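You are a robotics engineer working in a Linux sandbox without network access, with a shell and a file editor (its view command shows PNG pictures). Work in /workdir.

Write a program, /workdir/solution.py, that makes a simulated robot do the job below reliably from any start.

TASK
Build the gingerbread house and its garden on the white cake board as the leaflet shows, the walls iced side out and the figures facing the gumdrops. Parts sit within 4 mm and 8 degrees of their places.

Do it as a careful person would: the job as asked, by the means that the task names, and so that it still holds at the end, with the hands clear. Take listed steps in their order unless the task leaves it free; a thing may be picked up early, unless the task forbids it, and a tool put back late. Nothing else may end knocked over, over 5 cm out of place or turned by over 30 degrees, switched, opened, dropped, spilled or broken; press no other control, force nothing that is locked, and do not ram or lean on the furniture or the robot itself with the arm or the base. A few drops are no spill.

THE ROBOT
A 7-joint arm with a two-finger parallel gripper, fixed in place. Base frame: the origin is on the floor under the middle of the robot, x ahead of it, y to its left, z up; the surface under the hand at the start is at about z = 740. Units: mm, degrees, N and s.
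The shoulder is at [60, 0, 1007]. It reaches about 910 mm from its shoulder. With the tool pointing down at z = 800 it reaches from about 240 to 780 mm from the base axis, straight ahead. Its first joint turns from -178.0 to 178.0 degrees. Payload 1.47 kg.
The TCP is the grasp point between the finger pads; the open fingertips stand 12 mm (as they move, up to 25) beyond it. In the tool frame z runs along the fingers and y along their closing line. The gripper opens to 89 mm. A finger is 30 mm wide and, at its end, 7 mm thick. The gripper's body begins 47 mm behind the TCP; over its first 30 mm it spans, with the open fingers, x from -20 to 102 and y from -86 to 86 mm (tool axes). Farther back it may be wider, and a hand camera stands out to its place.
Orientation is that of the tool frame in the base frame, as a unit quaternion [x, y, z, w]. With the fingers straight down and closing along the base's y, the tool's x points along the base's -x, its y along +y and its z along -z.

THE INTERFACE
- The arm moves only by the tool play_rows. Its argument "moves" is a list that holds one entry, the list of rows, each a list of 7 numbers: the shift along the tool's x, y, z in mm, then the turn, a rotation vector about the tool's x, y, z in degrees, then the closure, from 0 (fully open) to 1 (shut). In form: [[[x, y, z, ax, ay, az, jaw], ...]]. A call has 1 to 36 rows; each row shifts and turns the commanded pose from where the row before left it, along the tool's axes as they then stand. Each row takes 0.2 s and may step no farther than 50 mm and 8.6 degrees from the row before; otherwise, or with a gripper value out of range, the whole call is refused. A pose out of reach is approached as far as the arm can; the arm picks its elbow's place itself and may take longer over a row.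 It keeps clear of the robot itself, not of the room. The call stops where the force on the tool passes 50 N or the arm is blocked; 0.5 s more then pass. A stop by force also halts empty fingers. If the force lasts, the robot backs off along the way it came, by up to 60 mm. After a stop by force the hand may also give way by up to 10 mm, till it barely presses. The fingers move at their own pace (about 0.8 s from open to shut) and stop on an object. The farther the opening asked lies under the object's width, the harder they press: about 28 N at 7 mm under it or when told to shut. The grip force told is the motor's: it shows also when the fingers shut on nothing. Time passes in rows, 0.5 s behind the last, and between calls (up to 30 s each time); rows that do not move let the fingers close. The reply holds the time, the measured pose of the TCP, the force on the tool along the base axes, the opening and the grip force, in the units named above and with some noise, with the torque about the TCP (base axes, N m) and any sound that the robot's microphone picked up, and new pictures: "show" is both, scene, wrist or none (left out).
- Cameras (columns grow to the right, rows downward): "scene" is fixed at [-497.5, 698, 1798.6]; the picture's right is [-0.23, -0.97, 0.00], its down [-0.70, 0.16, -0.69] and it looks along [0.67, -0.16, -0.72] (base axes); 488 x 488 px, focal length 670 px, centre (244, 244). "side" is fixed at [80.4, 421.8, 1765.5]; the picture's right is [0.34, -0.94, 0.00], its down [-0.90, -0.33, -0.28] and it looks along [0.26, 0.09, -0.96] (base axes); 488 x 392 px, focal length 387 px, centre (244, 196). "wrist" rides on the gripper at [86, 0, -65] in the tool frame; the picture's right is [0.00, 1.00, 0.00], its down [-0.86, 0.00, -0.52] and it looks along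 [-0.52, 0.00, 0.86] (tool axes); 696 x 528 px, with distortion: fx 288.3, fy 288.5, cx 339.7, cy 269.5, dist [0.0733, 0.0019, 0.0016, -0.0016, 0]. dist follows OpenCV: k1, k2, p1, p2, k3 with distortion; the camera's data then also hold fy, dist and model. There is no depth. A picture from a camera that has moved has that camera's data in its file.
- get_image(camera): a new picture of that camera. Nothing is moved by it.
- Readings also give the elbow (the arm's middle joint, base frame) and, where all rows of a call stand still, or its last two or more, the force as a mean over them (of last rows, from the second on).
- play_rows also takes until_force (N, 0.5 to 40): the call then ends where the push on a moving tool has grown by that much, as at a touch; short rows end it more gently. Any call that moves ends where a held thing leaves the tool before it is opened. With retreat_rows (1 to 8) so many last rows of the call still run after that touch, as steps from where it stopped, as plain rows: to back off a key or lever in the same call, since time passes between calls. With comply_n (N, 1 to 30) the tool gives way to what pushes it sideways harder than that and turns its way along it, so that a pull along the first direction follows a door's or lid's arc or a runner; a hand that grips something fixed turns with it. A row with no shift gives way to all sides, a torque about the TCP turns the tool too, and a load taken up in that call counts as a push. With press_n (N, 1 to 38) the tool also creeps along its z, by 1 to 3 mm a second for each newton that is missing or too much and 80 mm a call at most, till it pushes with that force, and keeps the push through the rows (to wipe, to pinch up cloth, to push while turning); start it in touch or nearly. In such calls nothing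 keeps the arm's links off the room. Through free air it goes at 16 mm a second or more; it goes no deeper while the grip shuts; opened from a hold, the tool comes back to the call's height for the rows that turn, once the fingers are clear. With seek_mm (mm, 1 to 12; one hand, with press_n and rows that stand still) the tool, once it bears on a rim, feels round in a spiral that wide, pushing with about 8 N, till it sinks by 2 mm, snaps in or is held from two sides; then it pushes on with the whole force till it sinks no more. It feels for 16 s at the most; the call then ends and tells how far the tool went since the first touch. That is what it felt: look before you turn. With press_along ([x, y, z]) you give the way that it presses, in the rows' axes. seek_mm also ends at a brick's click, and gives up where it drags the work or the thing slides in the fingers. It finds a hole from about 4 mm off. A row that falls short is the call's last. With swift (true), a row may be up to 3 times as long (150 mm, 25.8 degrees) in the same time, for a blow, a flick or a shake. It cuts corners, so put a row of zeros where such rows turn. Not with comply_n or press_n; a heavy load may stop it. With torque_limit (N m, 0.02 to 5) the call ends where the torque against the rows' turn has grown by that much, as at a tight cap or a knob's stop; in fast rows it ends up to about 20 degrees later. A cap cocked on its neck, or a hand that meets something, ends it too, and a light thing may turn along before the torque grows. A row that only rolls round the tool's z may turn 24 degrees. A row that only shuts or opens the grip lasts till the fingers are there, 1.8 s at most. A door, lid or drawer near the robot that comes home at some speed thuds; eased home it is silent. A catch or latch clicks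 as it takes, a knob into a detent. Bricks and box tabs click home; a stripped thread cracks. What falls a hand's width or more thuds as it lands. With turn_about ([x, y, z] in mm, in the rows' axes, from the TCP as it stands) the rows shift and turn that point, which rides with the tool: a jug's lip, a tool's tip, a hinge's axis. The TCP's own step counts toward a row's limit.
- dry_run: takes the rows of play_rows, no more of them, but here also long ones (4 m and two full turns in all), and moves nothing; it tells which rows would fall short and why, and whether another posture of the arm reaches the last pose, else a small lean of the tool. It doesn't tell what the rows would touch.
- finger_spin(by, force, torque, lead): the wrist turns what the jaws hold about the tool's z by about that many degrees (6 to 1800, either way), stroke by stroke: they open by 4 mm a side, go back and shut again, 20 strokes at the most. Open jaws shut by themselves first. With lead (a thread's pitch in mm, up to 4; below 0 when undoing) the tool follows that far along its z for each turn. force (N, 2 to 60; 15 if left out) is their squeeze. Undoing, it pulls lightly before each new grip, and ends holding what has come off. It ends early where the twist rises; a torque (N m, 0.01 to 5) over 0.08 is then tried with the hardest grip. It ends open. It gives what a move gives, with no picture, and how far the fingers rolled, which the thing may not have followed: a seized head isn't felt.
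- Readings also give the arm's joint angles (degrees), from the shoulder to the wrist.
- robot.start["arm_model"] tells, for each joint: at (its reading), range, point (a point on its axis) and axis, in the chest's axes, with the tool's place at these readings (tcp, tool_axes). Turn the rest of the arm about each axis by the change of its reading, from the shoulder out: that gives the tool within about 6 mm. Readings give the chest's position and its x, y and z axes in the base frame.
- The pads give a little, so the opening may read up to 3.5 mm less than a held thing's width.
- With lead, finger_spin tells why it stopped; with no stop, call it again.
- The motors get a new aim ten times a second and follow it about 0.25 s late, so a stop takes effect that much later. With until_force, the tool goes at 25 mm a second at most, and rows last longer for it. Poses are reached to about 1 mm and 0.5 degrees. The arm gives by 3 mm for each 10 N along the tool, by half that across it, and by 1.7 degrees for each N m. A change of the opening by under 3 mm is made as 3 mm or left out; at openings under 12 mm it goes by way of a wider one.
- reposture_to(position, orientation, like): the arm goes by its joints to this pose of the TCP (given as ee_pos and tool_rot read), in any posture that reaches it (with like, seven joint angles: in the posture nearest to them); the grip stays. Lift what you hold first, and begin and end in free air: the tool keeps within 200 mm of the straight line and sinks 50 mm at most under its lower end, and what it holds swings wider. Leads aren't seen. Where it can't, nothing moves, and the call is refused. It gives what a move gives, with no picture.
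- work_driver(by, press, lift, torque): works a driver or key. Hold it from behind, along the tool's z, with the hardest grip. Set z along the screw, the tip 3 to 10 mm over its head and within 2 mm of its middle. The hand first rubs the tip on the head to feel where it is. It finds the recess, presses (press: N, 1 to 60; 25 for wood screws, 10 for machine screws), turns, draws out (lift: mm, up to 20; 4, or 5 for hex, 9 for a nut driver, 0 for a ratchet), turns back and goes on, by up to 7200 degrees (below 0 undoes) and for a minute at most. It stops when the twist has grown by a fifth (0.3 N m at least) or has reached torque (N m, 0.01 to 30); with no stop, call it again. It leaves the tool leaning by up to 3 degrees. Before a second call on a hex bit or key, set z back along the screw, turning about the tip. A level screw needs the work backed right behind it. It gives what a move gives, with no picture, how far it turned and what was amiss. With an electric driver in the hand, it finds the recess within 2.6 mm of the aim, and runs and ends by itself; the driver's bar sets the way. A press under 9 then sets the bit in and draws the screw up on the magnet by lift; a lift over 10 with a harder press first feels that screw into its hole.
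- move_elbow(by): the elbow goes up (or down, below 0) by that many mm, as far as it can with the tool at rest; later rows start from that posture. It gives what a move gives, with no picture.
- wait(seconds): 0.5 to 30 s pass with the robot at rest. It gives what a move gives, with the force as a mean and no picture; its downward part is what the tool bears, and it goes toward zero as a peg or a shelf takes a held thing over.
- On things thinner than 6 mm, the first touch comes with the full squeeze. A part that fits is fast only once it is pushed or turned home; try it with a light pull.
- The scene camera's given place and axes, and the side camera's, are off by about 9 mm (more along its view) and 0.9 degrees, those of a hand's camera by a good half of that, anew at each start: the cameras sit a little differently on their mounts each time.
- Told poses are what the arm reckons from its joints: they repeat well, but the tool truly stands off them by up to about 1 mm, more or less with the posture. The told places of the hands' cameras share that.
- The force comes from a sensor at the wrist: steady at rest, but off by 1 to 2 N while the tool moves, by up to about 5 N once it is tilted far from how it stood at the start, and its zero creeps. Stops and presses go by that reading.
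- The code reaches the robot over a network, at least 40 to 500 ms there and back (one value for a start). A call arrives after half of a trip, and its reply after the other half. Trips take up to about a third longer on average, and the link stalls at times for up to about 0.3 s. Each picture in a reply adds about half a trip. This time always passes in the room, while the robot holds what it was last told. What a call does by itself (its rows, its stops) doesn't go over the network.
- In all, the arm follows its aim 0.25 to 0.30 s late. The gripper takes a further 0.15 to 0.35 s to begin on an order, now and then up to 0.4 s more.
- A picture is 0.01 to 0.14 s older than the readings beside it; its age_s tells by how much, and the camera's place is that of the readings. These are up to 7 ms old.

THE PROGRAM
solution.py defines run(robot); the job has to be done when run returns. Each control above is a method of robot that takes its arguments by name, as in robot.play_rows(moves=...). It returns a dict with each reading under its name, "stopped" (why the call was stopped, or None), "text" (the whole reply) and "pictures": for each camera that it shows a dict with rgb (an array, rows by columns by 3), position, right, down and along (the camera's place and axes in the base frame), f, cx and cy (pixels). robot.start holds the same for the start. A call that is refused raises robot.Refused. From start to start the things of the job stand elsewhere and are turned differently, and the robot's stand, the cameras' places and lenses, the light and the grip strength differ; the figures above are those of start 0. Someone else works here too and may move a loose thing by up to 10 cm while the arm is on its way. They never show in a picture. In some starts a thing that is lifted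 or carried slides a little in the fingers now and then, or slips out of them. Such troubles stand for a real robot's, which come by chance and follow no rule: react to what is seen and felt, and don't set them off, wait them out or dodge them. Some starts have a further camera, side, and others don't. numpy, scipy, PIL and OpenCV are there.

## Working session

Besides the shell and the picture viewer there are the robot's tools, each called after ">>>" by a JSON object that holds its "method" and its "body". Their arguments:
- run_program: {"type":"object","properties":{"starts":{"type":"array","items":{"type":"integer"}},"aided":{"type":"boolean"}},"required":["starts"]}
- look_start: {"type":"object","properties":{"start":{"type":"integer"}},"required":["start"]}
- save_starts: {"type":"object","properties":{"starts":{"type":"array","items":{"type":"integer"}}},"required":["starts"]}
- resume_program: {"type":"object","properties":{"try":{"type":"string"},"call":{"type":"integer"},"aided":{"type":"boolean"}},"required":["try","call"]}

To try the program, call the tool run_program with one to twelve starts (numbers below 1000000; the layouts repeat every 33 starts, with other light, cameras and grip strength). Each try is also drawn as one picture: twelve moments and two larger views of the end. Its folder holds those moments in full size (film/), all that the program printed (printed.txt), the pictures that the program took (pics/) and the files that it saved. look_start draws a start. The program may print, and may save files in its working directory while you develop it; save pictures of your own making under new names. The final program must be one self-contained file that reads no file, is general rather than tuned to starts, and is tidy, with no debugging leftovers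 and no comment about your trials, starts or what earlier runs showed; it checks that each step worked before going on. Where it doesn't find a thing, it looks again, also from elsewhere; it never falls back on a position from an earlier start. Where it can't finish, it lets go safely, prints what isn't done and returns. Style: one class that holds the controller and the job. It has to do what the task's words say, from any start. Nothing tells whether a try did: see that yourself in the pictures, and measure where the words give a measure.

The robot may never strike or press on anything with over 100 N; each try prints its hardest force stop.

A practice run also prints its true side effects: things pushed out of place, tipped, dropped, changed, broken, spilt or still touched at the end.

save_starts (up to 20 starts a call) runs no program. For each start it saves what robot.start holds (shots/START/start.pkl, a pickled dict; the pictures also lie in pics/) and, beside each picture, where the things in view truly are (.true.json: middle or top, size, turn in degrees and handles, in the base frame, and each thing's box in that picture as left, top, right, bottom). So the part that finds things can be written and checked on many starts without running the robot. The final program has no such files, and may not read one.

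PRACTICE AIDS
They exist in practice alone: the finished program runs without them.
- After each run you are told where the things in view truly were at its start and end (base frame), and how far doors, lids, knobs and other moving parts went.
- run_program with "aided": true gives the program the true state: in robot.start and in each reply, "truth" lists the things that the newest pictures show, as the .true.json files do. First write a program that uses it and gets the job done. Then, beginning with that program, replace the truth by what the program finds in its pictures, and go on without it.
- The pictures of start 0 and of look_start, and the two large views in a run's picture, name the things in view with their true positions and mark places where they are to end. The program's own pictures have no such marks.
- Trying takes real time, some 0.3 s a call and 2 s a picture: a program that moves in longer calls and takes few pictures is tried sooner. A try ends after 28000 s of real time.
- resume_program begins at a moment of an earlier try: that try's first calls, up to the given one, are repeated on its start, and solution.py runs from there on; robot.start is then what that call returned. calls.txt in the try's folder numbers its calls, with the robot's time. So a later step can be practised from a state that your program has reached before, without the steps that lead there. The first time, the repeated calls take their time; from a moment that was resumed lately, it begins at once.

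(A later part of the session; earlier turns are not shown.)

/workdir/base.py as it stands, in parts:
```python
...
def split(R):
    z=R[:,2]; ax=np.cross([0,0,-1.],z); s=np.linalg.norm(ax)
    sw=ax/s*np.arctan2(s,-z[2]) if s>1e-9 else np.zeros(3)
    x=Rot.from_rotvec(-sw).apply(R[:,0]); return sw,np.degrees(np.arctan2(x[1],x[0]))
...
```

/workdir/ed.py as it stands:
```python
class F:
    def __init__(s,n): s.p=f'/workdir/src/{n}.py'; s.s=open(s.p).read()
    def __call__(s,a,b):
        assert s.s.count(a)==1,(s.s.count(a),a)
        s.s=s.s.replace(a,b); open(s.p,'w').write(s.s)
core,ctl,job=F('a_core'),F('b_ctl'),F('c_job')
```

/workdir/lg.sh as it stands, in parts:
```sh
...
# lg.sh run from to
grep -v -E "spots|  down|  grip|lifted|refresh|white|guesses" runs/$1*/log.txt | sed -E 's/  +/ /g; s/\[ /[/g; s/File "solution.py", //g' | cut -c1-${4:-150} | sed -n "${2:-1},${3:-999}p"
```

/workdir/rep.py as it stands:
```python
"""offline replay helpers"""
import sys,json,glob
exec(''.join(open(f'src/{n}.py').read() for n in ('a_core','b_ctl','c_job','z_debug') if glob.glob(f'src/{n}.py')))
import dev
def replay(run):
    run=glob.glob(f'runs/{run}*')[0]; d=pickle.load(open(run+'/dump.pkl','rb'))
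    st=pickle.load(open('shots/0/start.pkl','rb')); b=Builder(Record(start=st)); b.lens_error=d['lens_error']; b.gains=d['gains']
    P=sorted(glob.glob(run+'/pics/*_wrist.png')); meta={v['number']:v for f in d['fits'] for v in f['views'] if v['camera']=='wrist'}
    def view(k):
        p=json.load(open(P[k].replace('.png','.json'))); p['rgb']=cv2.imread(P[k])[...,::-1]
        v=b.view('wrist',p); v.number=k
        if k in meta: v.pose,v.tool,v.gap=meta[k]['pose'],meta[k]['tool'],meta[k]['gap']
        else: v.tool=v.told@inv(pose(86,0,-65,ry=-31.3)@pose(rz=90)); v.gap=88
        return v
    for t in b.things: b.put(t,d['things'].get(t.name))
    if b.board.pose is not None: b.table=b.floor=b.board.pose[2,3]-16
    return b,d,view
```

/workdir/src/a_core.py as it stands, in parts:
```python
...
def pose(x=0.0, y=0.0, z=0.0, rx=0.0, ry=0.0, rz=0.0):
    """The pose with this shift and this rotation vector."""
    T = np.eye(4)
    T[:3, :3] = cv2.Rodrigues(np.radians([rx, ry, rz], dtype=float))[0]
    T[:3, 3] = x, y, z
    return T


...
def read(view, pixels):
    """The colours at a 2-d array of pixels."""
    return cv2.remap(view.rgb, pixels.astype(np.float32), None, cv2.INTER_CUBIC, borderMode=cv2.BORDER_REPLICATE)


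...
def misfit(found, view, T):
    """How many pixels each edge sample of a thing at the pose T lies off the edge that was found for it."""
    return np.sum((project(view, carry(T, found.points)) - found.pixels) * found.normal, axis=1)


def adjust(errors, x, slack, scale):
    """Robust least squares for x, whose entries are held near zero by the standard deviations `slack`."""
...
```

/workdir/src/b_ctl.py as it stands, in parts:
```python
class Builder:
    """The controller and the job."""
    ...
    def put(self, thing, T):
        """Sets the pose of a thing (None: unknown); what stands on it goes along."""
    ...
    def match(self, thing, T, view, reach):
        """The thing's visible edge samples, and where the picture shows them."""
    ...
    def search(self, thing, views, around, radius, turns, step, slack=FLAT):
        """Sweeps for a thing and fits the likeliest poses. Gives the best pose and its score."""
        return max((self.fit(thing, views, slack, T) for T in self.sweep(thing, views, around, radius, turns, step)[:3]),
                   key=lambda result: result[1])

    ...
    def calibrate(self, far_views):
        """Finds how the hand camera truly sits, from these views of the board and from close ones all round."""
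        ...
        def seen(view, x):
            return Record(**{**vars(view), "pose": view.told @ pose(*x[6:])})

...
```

>>> {"method": "run_program", "body": {"starts": [58,59,60,61,62,63,64,65,66,67,68,69]}}

```text
start 58: the program ran to its end; ended at 1107 s after 458 calls; force stops 0; side effects: none; picture: runs/026_start58/film.png
truly, at the start (base frame, mm): slotted cake board middle [410.0, 382.0, 748.0], turned -45.0 degrees; back gable middle [235.0, 677.0, 804.0], turned -45.0 degrees; door gable middle [186.0, 627.0, 804.0], turned -45.0 degrees; gingerbread wall middle [121.0, 593.0, 779.0], turned -45.0 degrees; gingerbread wall middle [211.0, 503.0, 779.0], turned -45.0 degrees; gingerbread tree middle [330.0, 582.0, 786.0], turned -45.0 degrees; gingerbread tree middle [281.0, 532.0, 786.0], turned -45.0 degrees; gingerbread man middle [156.0, 467.0, 779.0], turned -45.0 degrees; gingerbread snowman middle [85.0, 537.0, 780.0], turned -45.0 degrees; roof slab middle [638.0, 256.0, 767.0], turned -45.0 degrees; roof slab middle [574.0, 192.0, 767.0], turned -45.0 degrees; long candy stick middle [523.0, 141.0, 768.0], turned 45.0 degrees; short candy stick middle [742.0, 170.0, 775.0], turned 135.0 degrees; short candy stick middle [709.0, 136.0, 775.0], turned 135.0 degrees; short candy stick middle [675.0, 102.0, 775.0], turned 135.0 degrees; short candy stick middle [641.0, 68.0, 775.0], turned 135.0 degrees
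truly, at the end (base frame, mm): slotted cake board middle [410.0, 382.0, 748.0], turned -45.0 degrees; back gable middle [473.0, 445.0, 804.0], turned 135.0 degrees; door gable middle [403.0, 375.0, 804.0], turned -45.0 degrees; gingerbread wall middle [475.0, 374.0, 779.0], turned 45.0 degrees; gingerbread wall middle [402.0, 446.0, 779.0], turned -135.0 degrees; gingerbread tree middle [500.0, 327.0, 786.0], turned -45.0 degrees; gingerbread tree middle [355.0, 472.0, 786.0], turned -45.0 degrees; gingerbread man middle [310.0, 411.0, 779.0], turned -45.0 degrees; gingerbread snowman middle [439.0, 282.0, 780.0], turned -45.0 degrees; roof slab middle [410.0, 438.0, 844.0], turned -135.0 degrees; roof slab middle [466.0, 382.0, 844.0], turned 45.0 degrees; long candy stick middle [439.0, 411.0, 869.0], turned 135.0 degrees; short candy stick middle [399.0, 319.0, 776.0], turned 120.0 degrees; short candy stick middle [349.0, 370.0, 776.0], turned 120.0 degrees; short candy stick middle [550.0, 366.0, 776.0], turned -179.0 degrees; short candy stick middle [394.0, 522.0, 776.0], turned 105.0 degrees
Not done: green gumdrop. Last trouble: the hand can't get at it.
cpu 82 calls 458 shots 184

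start 59: the program ran to its end; ended at 374 s after 139 calls; force stops 0; side effects: none; picture: runs/026_start59/film.png
truly, at the start (base frame, mm): slotted cake board middle [410.0, 311.0, 748.0], turned -45.0 degrees; back gable middle [235.0, 606.0, 804.0], turned -45.0 degrees; door gable middle [186.0, 556.0, 804.0], turned -45.0 degrees; gingerbread wall middle [121.0, 523.0, 779.0], turned -45.0 degrees; gingerbread wall middle [211.0, 432.0, 779.0], turned -45.0 degrees; gingerbread tree middle [330.0, 511.0, 786.0], turned -45.0 degrees; gingerbread tree middle [281.0, 462.0, 786.0], turned -45.0 degrees; gingerbread man middle [156.0, 396.0, 779.0], turned -45.0 degrees; gingerbread snowman middle [85.0, 467.0, 780.0], turned -45.0 degrees; roof slab middle [603.0, 265.0, 767.0], turned 133.0 degrees; roof slab middle [574.0, 122.0, 767.0], turned -45.0 degrees; long candy stick middle [523.0, 70.0, 768.0], turned 45.0 degrees; short candy stick middle [742.0, 99.0, 775.0], turned 135.0 degrees; short candy stick middle [709.0, 65.0, 775.0], turned 135.0 degrees; short candy stick middle [675.0, 31.0, 775.0], turned 135.0 degrees; short candy stick middle [641.0, -3.0, 775.0], turned 135.0 degrees
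truly, at the end (base frame, mm): slotted cake board middle [410.0, 311.0, 748.0], turned -45.0 degrees; back gable middle [473.0, 375.0, 804.0], turned 135.0 degrees; door gable middle [402.0, 304.0, 804.0], turned -45.0 degrees; gingerbread wall middle [474.0, 303.0, 779.0], turned 45.0 degrees; gingerbread wall middle [402.0, 376.0, 779.0], turned -135.0 degrees; gingerbread tree middle [330.0, 511.0, 786.0], turned -45.0 degrees; gingerbread tree middle [281.0, 462.0, 786.0], turned -45.0 degrees; gingerbread man middle [156.0, 396.0, 779.0], turned -45.0 degrees; gingerbread snowman middle [85.0, 467.0, 780.0], turned -45.0 degrees; roof slab middle [410.0, 368.0, 844.0], turned -135.0 degrees; roof slab middle [466.0, 312.0, 844.0], turned 45.0 degrees; long candy stick middle [523.0, 70.0, 768.0], turned 45.0 degrees; short candy stick middle [742.0, 99.0, 775.0], turned 135.0 degrees; short candy stick middle [709.0, 65.0, 775.0], turned 135.0 degrees; short candy stick middle [675.0, 31.0, 775.0], turned 135.0 degrees; short candy stick middle [641.0, -3.0, 775.0], turned 135.0 degrees
Not done: ridge stick, back left post, back right post, front left post, front right post, left tree, right tree, man, snowman, red gumdrop, yellow gumdrop, green gumdrop, orange gumdrop, purple gumdrop. Last trouble: the hand can't get at it.
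cpu 16 calls 139 shots 50

start 60: the program ran to its end; ended at 987 s after 475 calls; force stops 0; side effects: none; picture: runs/026_start60/film.png
truly, at the start (base frame, mm): slotted cake board middle [481.0, 382.0, 748.0], turned -45.0 degrees; back gable middle [306.0, 677.0, 804.0], turned -45.0 degrees; door gable middle [257.0, 627.0, 804.0], turned -45.0 degrees; gingerbread wall middle [192.0, 593.0, 779.0], turned -45.0 degrees; gingerbread wall middle [282.0, 503.0, 779.0], turned -45.0 degrees; gingerbread tree middle [401.0, 582.0, 786.0], turned -45.0 degrees; gingerbread tree middle [351.0, 532.0, 786.0], turned -45.0 degrees; gingerbread man middle [226.0, 467.0, 779.0], turned -45.0 degrees; gingerbread snowman middle [156.0, 537.0, 780.0], turned -45.0 degrees; roof slab middle [703.0, 257.0, 767.0], turned -41.0 degrees; roof slab middle [644.0, 189.0, 767.0], turned -41.0 degrees; long candy stick middle [596.0, 134.0, 768.0], turned 49.0 degrees; short candy stick middle [813.0, 178.0, 775.0], turned 139.0 degrees; short candy stick middle [781.0, 141.0, 775.0], turned 139.0 degrees; short candy stick middle [750.0, 105.0, 775.0], turned 139.0 degrees; short candy stick middle [718.0, 69.0, 775.0], turned 139.0 degrees
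truly, at the end (base frame, mm): slotted cake board middle [481.0, 382.0, 748.0], turned -45.0 degrees; back gable middle [544.0, 446.0, 804.0], turned 135.0 degrees; door gable middle [473.0, 375.0, 804.0], turned -45.0 degrees; gingerbread wall middle [546.0, 374.0, 779.0], turned 45.0 degrees; gingerbread wall middle [472.0, 447.0, 779.0], turned -135.0 degrees; gingerbread tree middle [571.0, 327.0, 786.0], turned -45.0 degrees; gingerbread tree middle [426.0, 472.0, 786.0], turned -45.0 degrees; gingerbread man middle [381.0, 411.0, 779.0], turned -45.0 degrees; gingerbread snowman middle [510.0, 282.0, 780.0], turned -45.0 degrees; roof slab middle [480.0, 438.0, 844.0], turned -135.0 degrees; roof slab middle [537.0, 382.0, 844.0], turned 45.0 degrees; long candy stick middle [510.0, 411.0, 869.0], turned 135.0 degrees; short candy stick middle [469.0, 320.0, 776.0], turned -165.0 degrees; short candy stick middle [418.0, 371.0, 776.0], turned 165.0 degrees; short candy stick middle [621.0, 366.0, 776.0], turned 165.0 degrees; short candy stick middle [465.0, 522.0, 776.0], turned -180.0 degrees
The house and its garden are built.
cpu 43 calls 473 shots 139

start 61: the program ran to its end; ended at 1085 s after 468 calls; force stops 0; side effects: none; picture: runs/026_start61/film.png
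truly, at the start (base frame, mm): slotted cake board middle [375.0, 417.0, 748.0], turned -45.0 degrees; back gable middle [200.0, 712.0, 804.0], turned -45.0 degrees; door gable middle [151.0, 663.0, 804.0], turned -45.0 degrees; gingerbread wall middle [86.0, 629.0, 779.0], turned -45.0 degrees; gingerbread wall middle [176.0, 538.0, 779.0], turned -45.0 degrees; gingerbread tree middle [295.0, 617.0, 786.0], turned -45.0 degrees; gingerbread tree middle [245.0, 568.0, 786.0], turned -45.0 degrees; gingerbread man middle [120.0, 502.0, 779.0], turned -45.0 degrees; gingerbread snowman middle [49.0, 573.0, 780.0], turned -45.0 degrees; roof slab middle [612.0, 306.0, 767.0], turned -44.0 degrees; roof slab middle [550.0, 241.0, 767.0], turned -44.0 degrees; long candy stick middle [500.0, 188.0, 768.0], turned 46.0 degrees; short candy stick middle [719.0, 223.0, 775.0], turned 136.0 degrees; short candy stick middle [686.0, 188.0, 775.0], turned 136.0 degrees; short candy stick middle [653.0, 153.0, 775.0], turned 136.0 degrees; short candy stick middle [620.0, 118.0, 775.0], turned 136.0 degrees
truly, at the end (base frame, mm): slotted cake board middle [375.0, 417.0, 748.0], turned -45.0 degrees; back gable middle [439.0, 481.0, 804.0], turned 135.0 degrees; door gable middle [367.0, 410.0, 804.0], turned -45.0 degrees; gingerbread wall middle [440.0, 409.0, 779.0], turned 45.0 degrees; gingerbread wall middle [367.0, 482.0, 779.0], turned -135.0 degrees; gingerbread tree middle [465.0, 363.0, 786.0], turned -45.0 degrees; gingerbread tree middle [320.0, 507.0, 786.0], turned -45.0 degrees; gingerbread man middle [275.0, 446.0, 779.0], turned -45.0 degrees; gingerbread snowman middle [404.0, 317.0, 780.0], turned -45.0 degrees; roof slab middle [431.0, 417.0,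 844.0], turned 44.0 degrees; roof slab middle [376.0, 475.0, 844.0], turned -136.0 degrees; long candy stick middle [403.0, 445.0, 869.0], turned -46.0 degrees; short candy stick middle [364.0, 355.0, 776.0], turned 105.0 degrees; short candy stick middle [313.0, 406.0, 776.0], turned 150.0 degrees; short candy stick middle [516.0, 402.0, 776.0], turned 165.0 degrees; short candy stick middle [359.0, 557.0, 776.0], turned 90.0 degrees
The house and its garden are built.
cpu 47 calls 468 shots 150

start 62: the program ran to its end; ended at 126 s after 40 calls; force stops 0; side effects: none; picture: runs/026_start62/film.png
truly, at the start (base frame, mm): slotted cake board middle [375.0, 346.0, 748.0], turned -45.0 degrees; back gable middle [200.0, 641.0, 804.0], turned -45.0 degrees; door gable middle [151.0, 592.0, 804.0], turned -45.0 degrees; gingerbread wall middle [86.0, 558.0, 779.0], turned -45.0 degrees; gingerbread wall middle [176.0, 467.0, 779.0], turned -45.0 degrees; gingerbread tree middle [295.0, 547.0, 786.0], turned -45.0 degrees; gingerbread tree middle [245.0, 497.0, 786.0], turned -45.0 degrees; gingerbread man middle [120.0, 431.0, 779.0], turned -45.0 degrees; gingerbread snowman middle [50.0, 502.0, 780.0], turned -45.0 degrees; roof slab middle [602.0, 221.0, 767.0], turned -45.0 degrees; roof slab middle [539.0, 157.0, 767.0], turned -45.0 degrees; long candy stick middle [487.0, 105.0, 768.0], turned 45.0 degrees; short candy stick middle [707.0, 134.0, 775.0], turned 135.0 degrees; short candy stick middle [673.0, 100.0, 775.0], turned 135.0 degrees; short candy stick middle [639.0, 66.0, 775.0], turned 135.0 degrees; short candy stick middle [605.0, 33.0, 775.0], turned 135.0 degrees
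truly, at the end (base frame, mm): slotted cake board middle [375.0, 346.0, 748.0], turned -45.0 degrees; back gable middle [200.0, 641.0, 804.0], turned -45.0 degrees; door gable middle [151.0, 592.0, 804.0], turned -45.0 degrees; gingerbread wall middle [86.0, 558.0, 779.0], turned -45.0 degrees; gingerbread wall middle [176.0, 467.0, 779.0], turned -45.0 degrees; gingerbread tree middle [295.0, 547.0, 786.0], turned -45.0 degrees; gingerbread tree middle [245.0, 497.0, 786.0], turned -45.0 degrees; gingerbread man middle [120.0, 431.0, 779.0], turned -45.0 degrees; gingerbread snowman middle [50.0, 502.0, 780.0], turned -45.0 degrees; roof slab middle [602.0, 221.0, 767.0], turned -45.0 degrees; roof slab middle [539.0, 157.0, 767.0], turned -45.0 degrees; long candy stick middle [487.0, 105.0, 768.0], turned 45.0 degrees; short candy stick middle [707.0, 134.0, 775.0], turned 135.0 degrees; short candy stick middle [673.0, 100.0, 775.0], turned 135.0 degrees; short candy stick middle [639.0, 66.0, 775.0], turned 135.0 degrees; short candy stick middle [605.0, 33.0, 775.0], turned 135.0 degrees
Not done: door gable, back gable, left wall, right wall, right roof slab, left roof slab, ridge stick, back left post, back right post, front left post, front right post, left tree, right tree, man, snowman, red gumdrop, yellow gumdrop, green gumdrop, orange gumdrop, purple gumdrop. Last trouble: the board is not where it was.
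cpu 15 calls 37 shots 31

start 63: the program ran to its end; ended at 993 s after 402 calls; force stops 0; side effects: none; picture: runs/026_start63/film.png
truly, at the start (base frame, mm): slotted cake board middle [399.0, 428.0, 748.0], turned -50.0 degrees; back gable middle [235.0, 747.0, 804.0], turned -45.0 degrees; door gable middle [186.0, 698.0, 804.0], turned -45.0 degrees; gingerbread wall middle [121.0, 664.0, 779.0], turned -45.0 degrees; gingerbread wall middle [211.0, 573.0, 779.0], turned -45.0 degrees; gingerbread tree middle [330.0, 653.0, 786.0], turned -45.0 degrees; gingerbread tree middle [281.0, 603.0, 786.0], turned -45.0 degrees; gingerbread man middle [156.0, 537.0, 779.0], turned -45.0 degrees; gingerbread snowman middle [85.0, 608.0, 780.0], turned -45.0 degrees; roof slab middle [668.0, 347.0, 767.0], turned -46.0 degrees; roof slab middle [603.0, 285.0, 767.0], turned -46.0 degrees; long candy stick middle [550.0, 235.0, 768.0], turned 44.0 degrees; short candy stick middle [771.0, 258.0, 775.0], turned 134.0 degrees; short candy stick middle [736.0, 225.0, 775.0], turned 134.0 degrees; short candy stick middle [701.0, 192.0, 775.0], turned 134.0 degrees; short candy stick middle [666.0, 159.0, 775.0], turned 134.0 degrees
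truly, at the end (base frame, mm): slotted cake board middle [399.0, 428.0, 748.0], turned -50.0 degrees; back gable middle [469.0, 486.0, 804.0], turned 130.0 degrees; door gable middle [391.0, 422.0, 804.0], turned -50.0 degrees; gingerbread wall middle [463.0, 415.0, 779.0], turned 40.0 degrees; gingerbread wall middle [397.0, 493.0, 779.0], turned -140.0 degrees; gingerbread tree middle [484.0, 366.0, 786.0], turned -50.0 degrees; gingerbread tree middle [352.0, 522.0, 786.0], turned -50.0 degrees; gingerbread man middle [302.0, 466.0, 779.0], turned -50.0 degrees; gingerbread snowman middle [420.0, 326.0, 780.0], turned -50.0 degrees; roof slab middle [456.0, 423.0, 844.0], turned 40.0 degrees; roof slab middle [405.0, 485.0, 844.0], turned -140.0 degrees; long candy stick middle [430.0, 454.0, 869.0], turned -50.0 degrees; short candy stick middle [382.0, 367.0, 776.0], turned 73.0 degrees; short candy stick middle [337.0, 422.0, 776.0], turned 175.0 degrees; short candy stick middle [538.0, 401.0, 776.0], turned 85.0 degrees; short candy stick middle [396.0, 568.0, 776.0], turned 84.0 degrees
The house and its garden are built.
cpu 41 calls 400 shots 132

start 64: the program ran to its end; ended at 1022 s after 504 calls; force stops 0; side effects: none; picture: runs/026_start64/film.png
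truly, at the start (base frame, mm): slotted cake board middle [314.0, 350.0, 748.0], turned -48.0 degrees; back gable middle [165.0, 677.0, 804.0], turned -45.0 degrees; door gable middle [115.0, 627.0, 804.0], turned -45.0 degrees; gingerbread wall middle [50.0, 593.0, 779.0], turned -45.0 degrees; gingerbread wall middle [141.0, 503.0, 779.0], turned -45.0 degrees; gingerbread tree middle [260.0, 582.0, 786.0], turned -45.0 degrees; gingerbread tree middle [210.0, 532.0, 786.0], turned -45.0 degrees; gingerbread man middle [85.0, 467.0, 779.0], turned -45.0 degrees; gingerbread snowman middle [14.0, 537.0, 780.0], turned -45.0 degrees; roof slab middle [571.0, 243.0, 767.0], turned -50.0 degrees; roof slab middle [502.0, 185.0, 767.0], turned -50.0 degrees; long candy stick middle [447.0, 138.0, 768.0], turned 40.0 degrees; short candy stick middle [668.0, 148.0, 775.0], turned 130.0 degrees; short candy stick middle [631.0, 118.0, 775.0], turned 130.0 degrees; short candy stick middle [595.0, 87.0, 775.0], turned 130.0 degrees; short candy stick middle [558.0, 56.0, 775.0], turned 130.0 degrees
truly, at the end (base frame, mm): slotted cake board middle [314.0, 350.0, 748.0], turned -48.0 degrees; back gable middle [381.0, 411.0, 804.0], turned 132.0 degrees; door gable middle [306.0, 343.0, 804.0], turned -48.0 degrees; gingerbread wall middle [378.0, 338.0, 779.0], turned 42.0 degrees; gingerbread wall middle [309.0, 415.0, 779.0], turned -138.0 degrees; gingerbread tree middle [401.0, 291.0, 786.0], turned -48.0 degrees; gingerbread tree middle [265.0, 443.0, 786.0], turned -48.0 degrees; gingerbread man middle [216.0, 384.0, 779.0], turned -48.0 degrees; gingerbread snowman middle [337.0, 248.0, 780.0], turned -48.0 degrees; roof slab middle [316.0, 406.0, 844.0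], turned -138.0 degrees; roof slab middle [371.0, 348.0, 844.0], turned 42.0 degrees; long candy stick middle [344.0, 378.0, 869.0], turned -48.0 degrees; short candy stick middle [299.0, 289.0, 776.0], turned 87.0 degrees; short candy stick middle [251.0, 342.0, 776.0], turned -138.0 degrees; short candy stick middle [453.0, 327.0, 776.0], turned 62.0 degrees; short candy stick middle [307.0, 491.0, 776.0], turned 72.0 degrees
The house and its garden are built.
cpu 43 calls 502 shots 132

start 65: the program ran to its end; ended at 1070 s after 428 calls; force stops 0; side effects: none; picture: runs/026_start65/film.png
truly, at the start (base frame, mm): slotted cake board middle [439.0, 398.0, 748.0], turned -44.0 degrees; back gable middle [271.0, 712.0, 804.0], turned -45.0 degrees; door gable middle [221.0, 663.0, 804.0], turned -45.0 degrees; gingerbread wall middle [156.0, 629.0, 779.0], turned -45.0 degrees; gingerbread wall middle [247.0, 538.0, 779.0], turned -45.0 degrees; gingerbread tree middle [366.0, 617.0, 786.0], turned -45.0 degrees; gingerbread tree middle [316.0, 568.0, 786.0], turned -45.0 degrees; gingerbread man middle [191.0, 502.0, 779.0], turned -45.0 degrees; gingerbread snowman middle [120.0, 573.0, 780.0], turned -45.0 degrees; roof slab middle [722.0, 255.0, 767.0], turned 131.0 degrees; roof slab middle [618.0, 201.0, 767.0], turned -42.0 degrees; long candy stick middle [569.0, 147.0, 768.0], turned 48.0 degrees; short candy stick middle [787.0, 186.0, 775.0], turned 138.0 degrees; short candy stick middle [755.0, 151.0, 775.0], turned 138.0 degrees; short candy stick middle [722.0, 115.0, 775.0], turned 138.0 degrees; short candy stick middle [690.0, 80.0, 775.0], turned 138.0 degrees
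truly, at the end (base frame, mm): slotted cake board middle [439.0, 398.0, 748.0], turned -44.0 degrees; back gable middle [500.0, 464.0, 804.0], turned 137.0 degrees; door gable middle [431.0, 391.0, 804.0], turned -44.0 degrees; gingerbread wall middle [505.0, 392.0, 779.0], turned 46.0 degrees; gingerbread wall middle [429.0, 462.0, 779.0], turned -134.0 degrees; gingerbread tree middle [530.0, 346.0, 786.0], turned -44.0 degrees; gingerbread tree middle [382.0, 487.0, 786.0], turned -44.0 degrees; gingerbread man middle [338.0, 425.0, 779.0], turned -43.0 degrees; gingerbread snowman middle [470.0, 299.0, 780.0], turned -44.0 degrees; roof slab middle [495.0, 401.0, 844.0], turned 46.0 degrees; roof slab middle [437.0, 455.0, 844.0], turned -134.0 degrees; long candy stick middle [466.0, 427.0, 869.0], turned -44.0 degrees; short candy stick middle [429.0, 336.0, 776.0], turned 166.0 degrees; short candy stick middle [377.0, 386.0, 776.0], turned -179.0 degrees; short candy stick middle [580.0, 386.0, 776.0], turned 91.0 degrees; short candy stick middle [420.0, 538.0, 776.0], turned 91.0 degrees
The house and its garden are built.
cpu 44 calls 428 shots 141

start 66: the program ran to its end; ended at 1134 s after 471 calls; force stops 0; side effects: none; picture: runs/026_start66/film.png
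truly, at the start (base frame, mm): slotted cake board middle [375.0, 488.0, 748.0], turned -45.0 degrees; back gable middle [200.0, 783.0, 804.0], turned -45.0 degrees; door gable middle [151.0, 733.0, 804.0], turned -45.0 degrees; gingerbread wall middle [86.0, 699.0, 779.0], turned -45.0 degrees; gingerbread wall middle [176.0, 609.0, 779.0], turned -45.0 degrees; gingerbread tree middle [295.0, 688.0, 786.0], turned -45.0 degrees; gingerbread tree middle [245.0, 639.0, 786.0], turned -45.0 degrees; gingerbread man middle [120.0, 573.0, 779.0], turned -45.0 degrees; gingerbread snowman middle [50.0, 643.0, 780.0], turned -45.0 degrees; roof slab middle [544.0, 437.0, 767.0], turned 138.0 degrees; roof slab middle [539.0, 298.0, 767.0], turned -45.0 degrees; long candy stick middle [487.0, 247.0, 768.0], turned 45.0 degrees; short candy stick middle [707.0, 276.0, 775.0], turned 135.0 degrees; short candy stick middle [673.0, 242.0, 775.0], turned 135.0 degrees; short candy stick middle [639.0, 208.0, 775.0], turned 135.0 degrees; short candy stick middle [605.0, 174.0, 775.0], turned 135.0 degrees
truly, at the end (base frame, mm): slotted cake board middle [375.0, 488.0, 748.0], turned -45.0 degrees; back gable middle [438.0, 552.0, 804.0], turned 135.0 degrees; door gable middle [367.0, 481.0, 804.0], turned -45.0 degrees; gingerbread wall middle [439.0, 480.0, 779.0], turned 45.0 degrees; gingerbread wall middle [366.0, 552.0, 779.0], turned -135.0 degrees; gingerbread tree middle [465.0, 433.0, 786.0], turned -45.0 degrees; gingerbread tree middle [320.0, 578.0, 786.0], turned -45.0 degrees; gingerbread man middle [274.0, 517.0, 779.0], turned -45.0 degrees; gingerbread snowman middle [404.0, 388.0, 780.0], turned -45.0 degrees; roof slab middle [375.0, 545.0,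 844.0], turned -135.0 degrees; roof slab middle [431.0, 488.0, 844.0], turned 45.0 degrees; long candy stick middle [402.0, 516.0, 869.0], turned -45.0 degrees; short candy stick middle [364.0, 426.0, 776.0], turned 105.0 degrees; short candy stick middle [313.0, 477.0, 776.0], turned 135.0 degrees; short candy stick middle [514.0, 472.0, 776.0], turned 165.0 degrees; short candy stick middle [359.0, 628.0, 776.0], turned -121.0 degrees
The house and its garden are built.
cpu 48 calls 470 shots 152

start 67: the program ran to its end; ended at 1152 s after 476 calls; force stops 0; side effects: none; picture: runs/026_start67/film.png
truly, at the start (base frame, mm): slotted cake board middle [460.0, -70.0, 748.0], turned -90.0 degrees; back gable middle [545.0, 262.0, 804.0], turned -90.0 degrees; door gable middle [475.0, 262.0, 804.0], turned -90.0 degrees; gingerbread wall middle [405.0, 284.0, 779.0], turned -90.0 degrees; gingerbread wall middle [405.0, 156.0, 779.0], turned -90.0 degrees; gingerbread tree middle [545.0, 128.0, 786.0], turned -90.0 degrees; gingerbread tree middle [475.0, 128.0, 786.0], turned -90.0 degrees; gingerbread man middle [340.0, 170.0, 779.0], turned -90.0 degrees; gingerbread snowman middle [340.0, 270.0, 780.0], turned -90.0 degrees; roof slab middle [530.0, -346.0, 767.0], turned -94.0 degrees; roof slab middle [440.0, -340.0, 767.0], turned -94.0 degrees; long candy stick middle [367.0, -336.0, 768.0], turned -4.0 degrees; short candy stick middle [535.0, -482.0, 775.0], turned 86.0 degrees; short candy stick middle [487.0, -479.0, 775.0], turned 86.0 degrees; short candy stick middle [439.0, -476.0, 775.0], turned 86.0 degrees; short candy stick middle [391.0, -473.0, 775.0], turned 86.0 degrees
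truly, at the end (base frame, mm): slotted cake board middle [460.0, -70.0, 748.0], turned -90.0 degrees; back gable middle [550.0, -69.0, 804.0], turned 90.0 degrees; door gable middle [450.0, -69.0, 804.0], turned -90.0 degrees; gingerbread wall middle [501.0, -121.0, 779.0], turned 0.0 degrees; gingerbread wall middle [500.0, -18.0, 779.0], turned 180.0 degrees; gingerbread tree middle [485.0, -172.0, 786.0], turned -90.0 degrees; gingerbread tree middle [485.0, 33.0, 786.0], turned -90.0 degrees; gingerbread man middle [410.0, 22.0, 779.0], turned -90.0 degrees; gingerbread snowman middle [411.0, -161.0, 780.0], turned -90.0 degrees; roof slab middle [500.0, -109.0, 844.0], turned 0.0 degrees; roof slab middle [500.0, -29.0, 844.0], turned 180.0 degrees; long candy stick middle [500.0, -69.0, 869.0], turned 90.0 degrees; short candy stick middle [409.0, -106.0, 776.0], turned 45.0 degrees; short candy stick middle [409.0, -34.0, 776.0], turned 120.0 degrees; short candy stick middle [549.0, -179.0, 776.0], turned 135.0 degrees; short candy stick middle [548.0, 40.0, 776.0], turned 120.0 degrees
The house and its garden are built.
cpu 47 calls 469 shots 148

start 68: the program ran to its end; ended at 1254 s after 526 calls; force stops 0; side effects: none; picture: runs/026_start68/film.png
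truly, at the start (base frame, mm): slotted cake board middle [484.0, 79.0, 748.0], turned -90.0 degrees; back gable middle [595.0, 412.0, 804.0], turned -90.0 degrees; door gable middle [525.0, 412.0, 804.0], turned -90.0 degrees; gingerbread wall middle [455.0, 434.0, 779.0], turned -90.0 degrees; gingerbread wall middle [455.0, 306.0, 779.0], turned -90.0 degrees; gingerbread tree middle [595.0, 278.0, 786.0], turned -90.0 degrees; gingerbread tree middle [525.0, 278.0, 786.0], turned -90.0 degrees; gingerbread man middle [390.0, 320.0, 779.0], turned -90.0 degrees; gingerbread snowman middle [390.0, 420.0, 780.0], turned -90.0 degrees; roof slab middle [618.0, -205.0, 767.0], turned -94.0 degrees; roof slab middle [529.0, -199.0, 767.0], turned -94.0 degrees; long candy stick middle [456.0, -194.0, 768.0], turned -4.0 degrees; short candy stick middle [622.0, -341.0, 775.0], turned 86.0 degrees; short candy stick middle [574.0, -337.0, 775.0], turned 86.0 degrees; short candy stick middle [526.0, -334.0, 775.0], turned 86.0 degrees; short candy stick middle [478.0, -331.0, 775.0], turned 86.0 degrees
truly, at the end (base frame, mm): slotted cake board middle [484.0, 79.0, 748.0], turned -90.0 degrees; back gable middle [574.0, 79.0, 804.0], turned 90.0 degrees; door gable middle [474.0, 79.0, 804.0], turned -90.0 degrees; gingerbread wall middle [524.0, 28.0, 779.0], turned 0.0 degrees; gingerbread wall middle [524.0, 131.0, 779.0], turned 180.0 degrees; gingerbread tree middle [509.0, -23.0, 786.0], turned -90.0 degrees; gingerbread tree middle [508.0, 182.0, 786.0], turned -90.0 degrees; gingerbread man middle [434.0, 170.0, 779.0], turned -90.0 degrees; gingerbread snowman middle [434.0, -13.0, 780.0], turned -90.0 degrees; roof slab middle [524.0, 39.0, 844.0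], turned 0.0 degrees; roof slab middle [524.0, 119.0, 844.0], turned -180.0 degrees; long candy stick middle [523.0, 79.0, 869.0], turned 90.0 degrees; short candy stick middle [432.0, 43.0, 776.0], turned 15.0 degrees; short candy stick middle [431.0, 114.0, 776.0], turned 180.0 degrees; short candy stick middle [573.0, -31.0, 776.0], turned 30.0 degrees; short candy stick middle [571.0, 189.0, 776.0], turned 120.0 degrees
The house and its garden are built.
cpu 53 calls 522 shots 165

start 69: the program ran to its end; ended at 1033 s after 405 calls; force stops 0; side effects: none; picture: runs/026_start69/film.png
truly, at the start (base frame, mm): slotted cake board middle [364.0, 451.0, 748.0], turned -40.0 degrees; back gable middle [200.0, 783.0, 804.0], turned -45.0 degrees; door gable middle [151.0, 733.0, 804.0], turned -45.0 degrees; gingerbread wall middle [86.0, 699.0, 779.0], turned -45.0 degrees; gingerbread wall middle [176.0, 609.0, 779.0], turned -45.0 degrees; gingerbread tree middle [295.0, 688.0, 786.0], turned -45.0 degrees; gingerbread tree middle [245.0, 639.0, 786.0], turned -45.0 degrees; gingerbread man middle [120.0, 573.0, 779.0], turned -45.0 degrees; gingerbread snowman middle [50.0, 643.0, 780.0], turned -45.0 degrees; roof slab middle [630.0, 373.0, 767.0], turned -40.0 degrees; roof slab middle [572.0, 304.0, 767.0], turned -40.0 degrees; long candy stick middle [526.0, 248.0, 768.0], turned 50.0 degrees; short candy stick middle [742.0, 297.0, 775.0], turned 140.0 degrees; short candy stick middle [711.0, 260.0, 775.0], turned 140.0 degrees; short candy stick middle [680.0, 223.0, 775.0], turned 140.0 degrees; short candy stick middle [650.0, 186.0, 775.0], turned 140.0 degrees
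truly, at the end (base frame, mm): slotted cake board middle [364.0, 451.0, 748.0], turned -40.0 degrees; back gable middle [422.0, 520.0, 804.0], turned 140.0 degrees; door gable middle [357.0, 443.0, 804.0], turned -41.0 degrees; gingerbread wall middle [429.0, 448.0, 779.0], turned 50.0 degrees; gingerbread wall middle [350.0, 514.0, 779.0], turned -130.0 degrees; gingerbread tree middle [458.0, 403.0, 786.0], turned -40.0 degrees; gingerbread tree middle [302.0, 536.0, 786.0], turned -40.0 degrees; gingerbread man middle [262.0, 472.0, 779.0], turned -40.0 degrees; gingerbread snowman middle [401.0, 354.0, 780.0], turned -40.0 degrees; roof slab middle [359.0, 507.0, 844.0], turned -130.0 degrees; roof slab middle [420.0, 456.0, 844.0], turned 50.0 degrees; long candy stick middle [390.0, 482.0, 869.0], turned -40.0 degrees; short candy stick middle [357.0, 387.0, 776.0], turned 170.0 degrees; short candy stick middle [303.0, 435.0, 776.0], turned 154.0 degrees; short candy stick middle [505.0, 447.0, 776.0], turned 109.0 degrees; short candy stick middle [337.0, 590.0, 776.0], turned -160.0 degrees
The house and its garden are built.
cpu 41 calls 405 shots 131
```

```bash
cd /workdir && for r in runs/026*; do echo "--- $r"; grep -E "LOST|ERROR|FIND|PULL|squared|STOP None|STOP stopped|crash|unwind" $r/log.txt | sed -E 's/ +/ /g; s/File "solution.py", //g' | cut -c1-130 | awk '{k=$3 $4 $5; c[k]++; if(c[k]<=2) print}'; done; cat runs/026_start62/log.txt | cut -c1-220
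```

```text
--- runs/026_start58
[372 874s] ERROR the hand can't get at it [' line 1240, in pick', ' line 1195, in measure', ' line 1149, in make_room']
[374 880s] ERROR the hand can't get at it [' line 1240, in pick', ' line 1195, in measure', ' line 1149, in make_room']
--- runs/026_start59
[138 371s] ERROR the hand can't get at it [' line 1240, in pick', ' line 1195, in measure', ' line 1149, in make_room']
[138 371s] ERROR the hand can't get at it [' line 1240, in pick', ' line 1195, in measure', ' line 1149, in make_room']
--- runs/026_start60
[2 7s] unwind [-91.0, -18.3, 72.9, 105.5, 17.7, 80.5, 75.6]
[332 691s] unwind [-21.6, -9.8, 64.9, 109.1, 9.1, 75.2, -107.6]
--- runs/026_start61
--- runs/026_start62
[2 7s] unwind [71.6, -10.8, -67.3, 105.6, -10.4, 78.9, -81.7]
[7 24s] unwind [3.0, -14.7, 71.2, 108.8, 14.4, 76.4, 48.1]
[13 45s] ERROR the board is not where it was [' line 1493, in attempt', ' line 1509, in survey', ' line 864, in calibrate']
[16 55s] unwind [134.2, -19.7, -73.9, 105.2, -19.1, 81.0, 1.7]
[25 86s] ERROR the board is not where it was [' line 1493, in attempt', ' line 1509, in survey', ' line 864, in calibrate']
--- runs/026_start63
[2 7s] unwind [71.6, -10.9, -67.8, 105.6, -10.3, 78.9, -81.7]
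[9 33s] unwind [-56.3, 17.2, 106.6, 108.7, -16.8, 76.9, -74.7]
--- runs/026_start64
[104 259s] unwind [83.9, -5.6, -47.0, 108.9, -4.3, 75.0, -8.8]
[499 1011s] unwind [44.5, -4.8, 27.7, 109.3, 2.4, 74.7, 30.8]
--- runs/026_start65
[347 865s] FIND green gumdrop
--- runs/026_start66
[2 7s] unwind [86.6, -11.5, -67.5, 105.8, -10.6, 78.8, -81.5]
[416 998s] FIND green gumdrop
--- runs/026_start67
[5 18s] unwind [24.6, -9.7, -65.2, 105.7, -8.8, 78.7, -46.4]
[7 26s] unwind [-52.8, -19.5, 75.3, 107.9, 19.3, 78.0, 25.6]
[39 114s] unwind [33.5, -4.7, -38.2, 109.0, -3.0, 74.8, 102.5]
[137 356s] unwind [-92.3, -10.7, 66.3, 109.2, 10.0, 75.2, 92.0]
[279 677s] unwind [29.7, -5.4, -46.9, 108.9, -4.1, 74.8, 103.5]
[291 711s] unwind [-5.4, -4.5, 35.2, 109.0, 2.6, 74.7, 97.9]
[403 975s] FIND orange gumdrop
[422 1025s] unwind [55.1, -19.2, -74.0, 108.6, -18.7, 77.5, -84.8]
--- runs/026_start68
[2 7s] unwind [82.6, -7.9, -59.0, 105.9, -6.9, 78.3, -84.8]
[291 688s] unwind [33.0, -4.5, -31.5, 109.1, -2.5, 74.8, 102.0]
[375 884s] FIND yellow gumdrop
[376 887s] unwind [56.9, 43.3, -107.1, 106.0, 40.8, 89.5, 67.9]
[457 1084s] unwind [-22.9, -5.2, 50.4, 108.4, 4.4, 75.3, 96.5]
--- runs/026_start69
[0 0s] guesses [(array([398.05, 350.79]), -45, 0.73), (array([481.27,  74.78]), 46, 0.21), (array([366.23, 360.99]), -45, 0.92)]
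[2 7s] unwind [71.6, -10.8, -67.3, 105.6, -10.4, 78.9, -81.7]
[2 9s] unwound [1.6, -3.9, -3.3, 106.0, -0.4, 77.8, -89.8] []
[3 12s] board [387.42 356.96 750.97] -44.51 0.96
[4 15s] leaflet [254.42 182.42 -22.17] 2.03 0.53
[5 18s] tray [298.02 -24.38  -2.01] -0.03 0.53
[6 22s] rack [-281.29  -20.07   -2.79] 0.03 0.61
[7 24s] unwind [3.0, -14.7, 71.2, 108.8, 14.4, 76.4, 48.1]
[7 27s] unwound [78.1, -3.7, 3.5, 109.0, 0.2, 74.8, 59.6] []
[13 45s] calibration [  1.78 -10.17  -1.11   0.     0.    -0.37   4.82   2.6    0.44  -0.7   -0.87   0.24] [0.56, 0.59, 0.8, 0.9, 0.04, 0.33, 0.62, 0.05, 0.18, 0.02]
[13 45s] ERROR the board is not where it was ['  File "solution.py", line 1493, in attempt', '  File "solution.py", line 1509, in survey', '  File "solution.py", line 864, in calibrate']
[13 45s] guesses [(array([397.37, 349.28]), -45, 0.71), (array([481.27,  74.78]), 46, 0.21), (array([366.05, 361.04]), -45, 0.9)]
[15 54s] board [387.19 356.74 751.15] -44.53 0.95
[16 55s] unwind [134.2, -19.7, -73.9, 105.2, -19.1, 81.0, 1.7]
[16 58s] unwound [48.1, -3.9, 0.8, 106.1, 0.1, 77.7, -13.6] []
[17 60s] leaflet [254.51 182.69 -22.31] 2.04 0.53
[18 63s] tray [298.15 -24.18  -1.82] -0.07 0.53
[19 68s] rack [-281.11  -19.89   -2.74] 0.04 0.6
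[25 86s] calibration [ 3.05 -9.44 -3.27  0.    0.   -0.55  4.59  0.55  2.79 -0.78 -0.78  0.34] [0.46, 0.72, 0.94, 0.93, 0.06, 0.39, 0.64, 0.09, 0.14, 0.02]
[25 86s] ERROR the board is not where it was ['  File "solution.py", line 1493, in attempt', '  File "solution.py", line 1509, in survey', '  File "solution.py", line 864, in calibrate']
[25 86s] guesses [(array([397.38, 349.25]), -45, 0.71), (array([481.27,  74.78]), 46, 0.21), (array([366.05, 361.04]), -45, 0.9)]
[27 95s] board [387.29 356.83 751.12] -44.49 0.96
[28 97s] leaflet [254.52 182.46 -22.51] 1.97 0.51
[29 100s] tray [298.35 -24.6   -1.95] -0.06 0.56
[30 105s] rack [-281.02  -19.9    -2.73] 0.0 0.6
[36 124s] calibration [ 2.03 -9.37 -1.48  0.    0.   -0.51  5.52  2.46  0.56 -0.62 -0.97  0.29] [0.52, 0.71, 0.8, 0.89, 0.05, 0.37, 0.63, 0.05, 0.18, 0.03]
[36 124s] ERROR the board is not where it was ['  File "solution.py", line 1493, in attempt', '  File "solution.py", line 1509, in survey', '  File "solution.py", line 864, in calibrate']
```

```bash
cd /workdir && python - <<'E'
from ed import *
ctl('''        for reach in (12, 8, 5, 3, 2, 2):
            found = [m for view in views if (m := self.match(self.board, start @ pose(*x[:6]), seen(view, x), reach))]
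            x = adjust(lambda x: np.concatenate([misfit(m, seen(m.view, x), start @ pose(*x[:6])) for m in found]),
                       x, np.array((9, 9, 9, 0, 0, 3, 6, 6, 6, 1, 1, 1.0)), reach / 5)
''','''        # To begin with, the board is sought in each view by itself.
        alone = [self.search(self.board, [view], start, 36, range(-4, 5), 3, (9, 9, 9, 1, 1, 3)) for view in views]
        found = [self.match(self.board, T, view, 2) for view, (T, score) in zip(views, alone) if score > 0.4]
        self.log("alone", [round(s, 2) for _, s in alone])  #D
        for reach in (30, 12, 5, 3, 2, 2):
            if reach < 10:
                found = [m for view in views if (m := self.match(self.board, start @ pose(*x[:6]), seen(view, x), reach))]
            if len(found) < 3:
                raise RuntimeError("the board is not where it was")
            x = adjust(lambda x: np.concatenate([misfit(m, seen(m.view, x), start @ pose(*x[:6])) for m in found]),
                       x, np.array((20, 20, 9, 0, 0, 3, 6, 6, 6, 1, 1, 1.0)), reach / 5)
''')
E
cat > t32.py <<'E'
"""replay calibration"""
exec(open('rep.py').read())
import re
from multiprocessing import Pool
def one(run):
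    out=[]
    Builder.log=lambda s,*a: out.append(a)
    b,d,view=replay(run)
    L=open(f'runs/{run}/log.txt').read()
    b.lens_error=np.eye(4); b.gains={}
    first={}
    for f in d['fits']:
        if f['name'] in('board','leaflet','tray','rack') and f['views'] and f['views'][0]['camera']=='wrist':
            n=max(v['number'] for v in f['views'])
            if n<=6 and (f['name'] not in first or (first[f['name']]['call']==f['call'] and f['score']>first[f['name']]['score'])): first[f['name']]=f
    nfar=max(v['number'] for v in first['rack']['views'])
    for t in b.things: b.put(t,None)
    for n,f in first.items(): b.put(getattr(b,n),f['T'])
    def V(k):
        v=view(k); v.pose=v.told; v.gap=30; return v
    far=[V(k) for k in range(1,nfar+1)]; close=iter([V(k) for k in range(nfar+1,nfar+7)])
    b.look=lambda *a,**k: next(close)
    t0=time.process_time()
    try: b.calibrate(far)
    except RuntimeError as e: out.append(('ERR',e))
    old=re.search(r'calibration (\[.*?\])',L).group(1)
    return run,out,old,time.process_time()-t0
runs=[r.split('/')[1] for r in sorted(glob.glob('runs/02[36]*'))]
for run,out,old,t in Pool(4).map(one,runs):
    print(run,round(t,1),out[0][1]); print('    ',out[1][1][6:],re.sub(' +',' ',old).split()[-6:],min(out[1][2]),out[2][2] if out[2][0]=='white' else out[2])
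E
python t32.py; nproc
```

```text
023_start34 2.5 [0.99, 0.96, 0.96, 0.96, 0.97, 0.99, 0.97, 0.98, 0.98, 0.98]
     [-1.94  2.55  4.26  0.09  0.38  0.62] ['-1.94', '2.56', '4.26', '0.09', '0.38', '0.62]'] 0.93 [459.19 -70.   756.27]
023_start35 2.3 [0.93, 0.97, 0.97, 0.93, 0.98, 0.98, 0.98, 0.98, 0.98, 0.98]
     [-2.77  3.99 -3.17 -0.49 -0.14  0.09] ['-2.77', '4.', '-3.16', '-0.49', '-0.14', '0.09]'] 0.93 [483.96  79.05 755.87]
023_start36 2.4 [0.96, 0.97, 0.56, 0.97, 0.99, 0.99, 0.98, 0.98, 0.98, 0.99]
     [ 1.63  3.22  9.14 -0.25  0.1   0.46] ['1.63', '3.22', '9.14', '-0.25', '0.1', '0.46]'] 0.35 [362.7  452.06 755.92]
023_start38 2.4 [0.99, 0.97, 0.97, 0.97, 0.98, 0.99, 0.97, 0.99, 0.98, 0.98]
     [-2.23 -4.63  1.22  0.49  0.33 -0.08] ['-2.23', '-4.63', '1.22', '0.49', '0.33', '-0.08]'] 0.89 [375.4  346.94 756.05]
023_start39 2.5 [0.99, 0.95, 0.98, 0.98, 0.98, 0.99, 0.99, 0.99, 0.98, 0.99]
     [ 0.78  3.39  9.4  -0.1  -0.02  0.16] ['0.77', '3.39', '9.4', '-0.1', '-0.02', '0.16]'] 0.94 [459.29  30.78 756.15]
023_start40 2.4 [0.99, 0.98, 0.98, 0.98, 0.99, 0.99, 0.99, 0.99, 0.98, 0.99]
     [ 0.28  2.19  6.06  0.05  0.32 -0.15] ['0.28', '2.19', '6.06', '0.05', '0.32', '-0.15]'] 0.98 [348.33 444.02 756.19]
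023_start41 2.5 [0.99, 0.97, 0.97, 0.97, 0.99, 0.98, 0.97, 0.98, 0.97, 0.99]
     [ 1.1  -2.2  -4.26 -0.6   0.2   0.58] ['1.1', '-2.2', '-4.26', '-0.6', '0.2', '0.58]'] 0.9 [339.62 454.   755.49]
023_start42 2.4 [0.99, 0.99, 0.99, 0.99, 0.98, 0.98, 0.98, 0.98, 0.99, 0.99]
     [-5.69 -0.95 -0.87 -0.24  0.68 -0.01] ['-5.69', '-0.95', '-0.87', '-0.24', '0.68', '-0.01]'] 0.97 [374.54 416.79 756.16]
023_start43 2.4 [0.98, 0.97, 0.96, 0.95, 0.97, 0.98, 0.97, 0.98, 0.98, 0.98]
     [ 3.58  2.59 -2.71 -0.3  -0.4  -0.73] ['3.58', '2.59', '-2.7', '-0.3', '-0.4', '-0.73]'] 0.88 [410.6  451.69 756.41]
023_start44 2.3 [0.95, 0.96, 0.97, 0.96, 0.92, 0.91, 0.92, 0.97, 0.92, 0.91]
     [-5.09  1.1   2.45 -0.4  -0.42 -0.37] ['-5.09', '1.1', '2.45', '-0.4', '-0.42', '-0.37]'] 0.91 [375.24 417.23 755.88]
023_start45 2.5 [0.98, 0.98, 0.98, 0.97, 0.98, 0.99, 0.98, 0.99, 0.99, 0.98]
     [ 0.88 -1.48 -3.4  -0.64  0.21 -0.15] ['0.88', '-1.49', '-3.4', '-0.64', '0.21', '-0.15]'] 0.81 [446.34 417.33 754.53]
023_start46 2.4 [0.96, 0.95, 0.97, 0.95, 0.96, 0.95, 0.96, 0.99, 0.96, 0.95]
     [-1.32  1.5   2.52  0.47  0.47 -0.1 ] ['1.5', '2.52', '0.47', '0.47', '-0.1', ']'] 0.88 [375.36 340.23 756.28]
026_start58 2.4 [0.98, 0.98, 0.98, 0.97, 0.98, 0.98, 0.98, 0.98, 0.98, 0.98]
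     [-3.82 -3.    3.54  0.14  0.29  0.2 ] ['-3.', '3.54', '0.14', '0.29', '0.2', ']'] 0.87 [410.06 381.45 755.9 ]
026_start59 2.3 [0.96, 0.96, 0.97, 0.95, 0.97, 0.95, 0.96, 0.99, 0.94, 0.94]
     [ 2.54 -3.41 -0.27  0.14  0.25  0.03] ['2.54', '-3.41', '-0.27', '0.14', '0.25', '0.03]'] 0.89 [409.91 312.01 755.56]
026_start60 2.5 [0.98, 0.94, 0.99, 0.98, 0.97, 0.98, 0.98, 0.98, 0.96, 0.98]
     [ 2.69  7.71 -5.07 -0.2   0.43 -0.06] ['2.69', '7.71', '-5.07', '-0.2', '0.43', '-0.06]'] 0.98 [480.67 381.82 755.86]
026_start61 2.3 [0.99, 0.99, 0.98, 0.98, 0.98, 0.98, 0.98, 0.99, 0.98, 0.98]
     [ 3.11 -1.94  0.4   0.3  -0.06 -0.24] ['3.11', '-1.94', '0.4', '0.3', '-0.06', '-0.24]'] 0.98 [375.34 416.87 755.89]
026_start62 1.4 [0.23, 0.25, 0.3, 0.3, 0.24, 0.32, 0.27, 0.19, 0.0, 0.27]
2Traceback (most recent call last):
  File "/workdir/t32.py", line 30, in <module>
    print(run,round(t,1),out[0][1]); print('    ',out[1][1][6:],re.sub(' +',' ',old).split()[-6:],min(out[1][2]),out[2][2] if out[2][0]=='white' else out[2])
                                                  ~~~~~~~~~^^^^
TypeError: 'RuntimeError' object is not subscriptable
```

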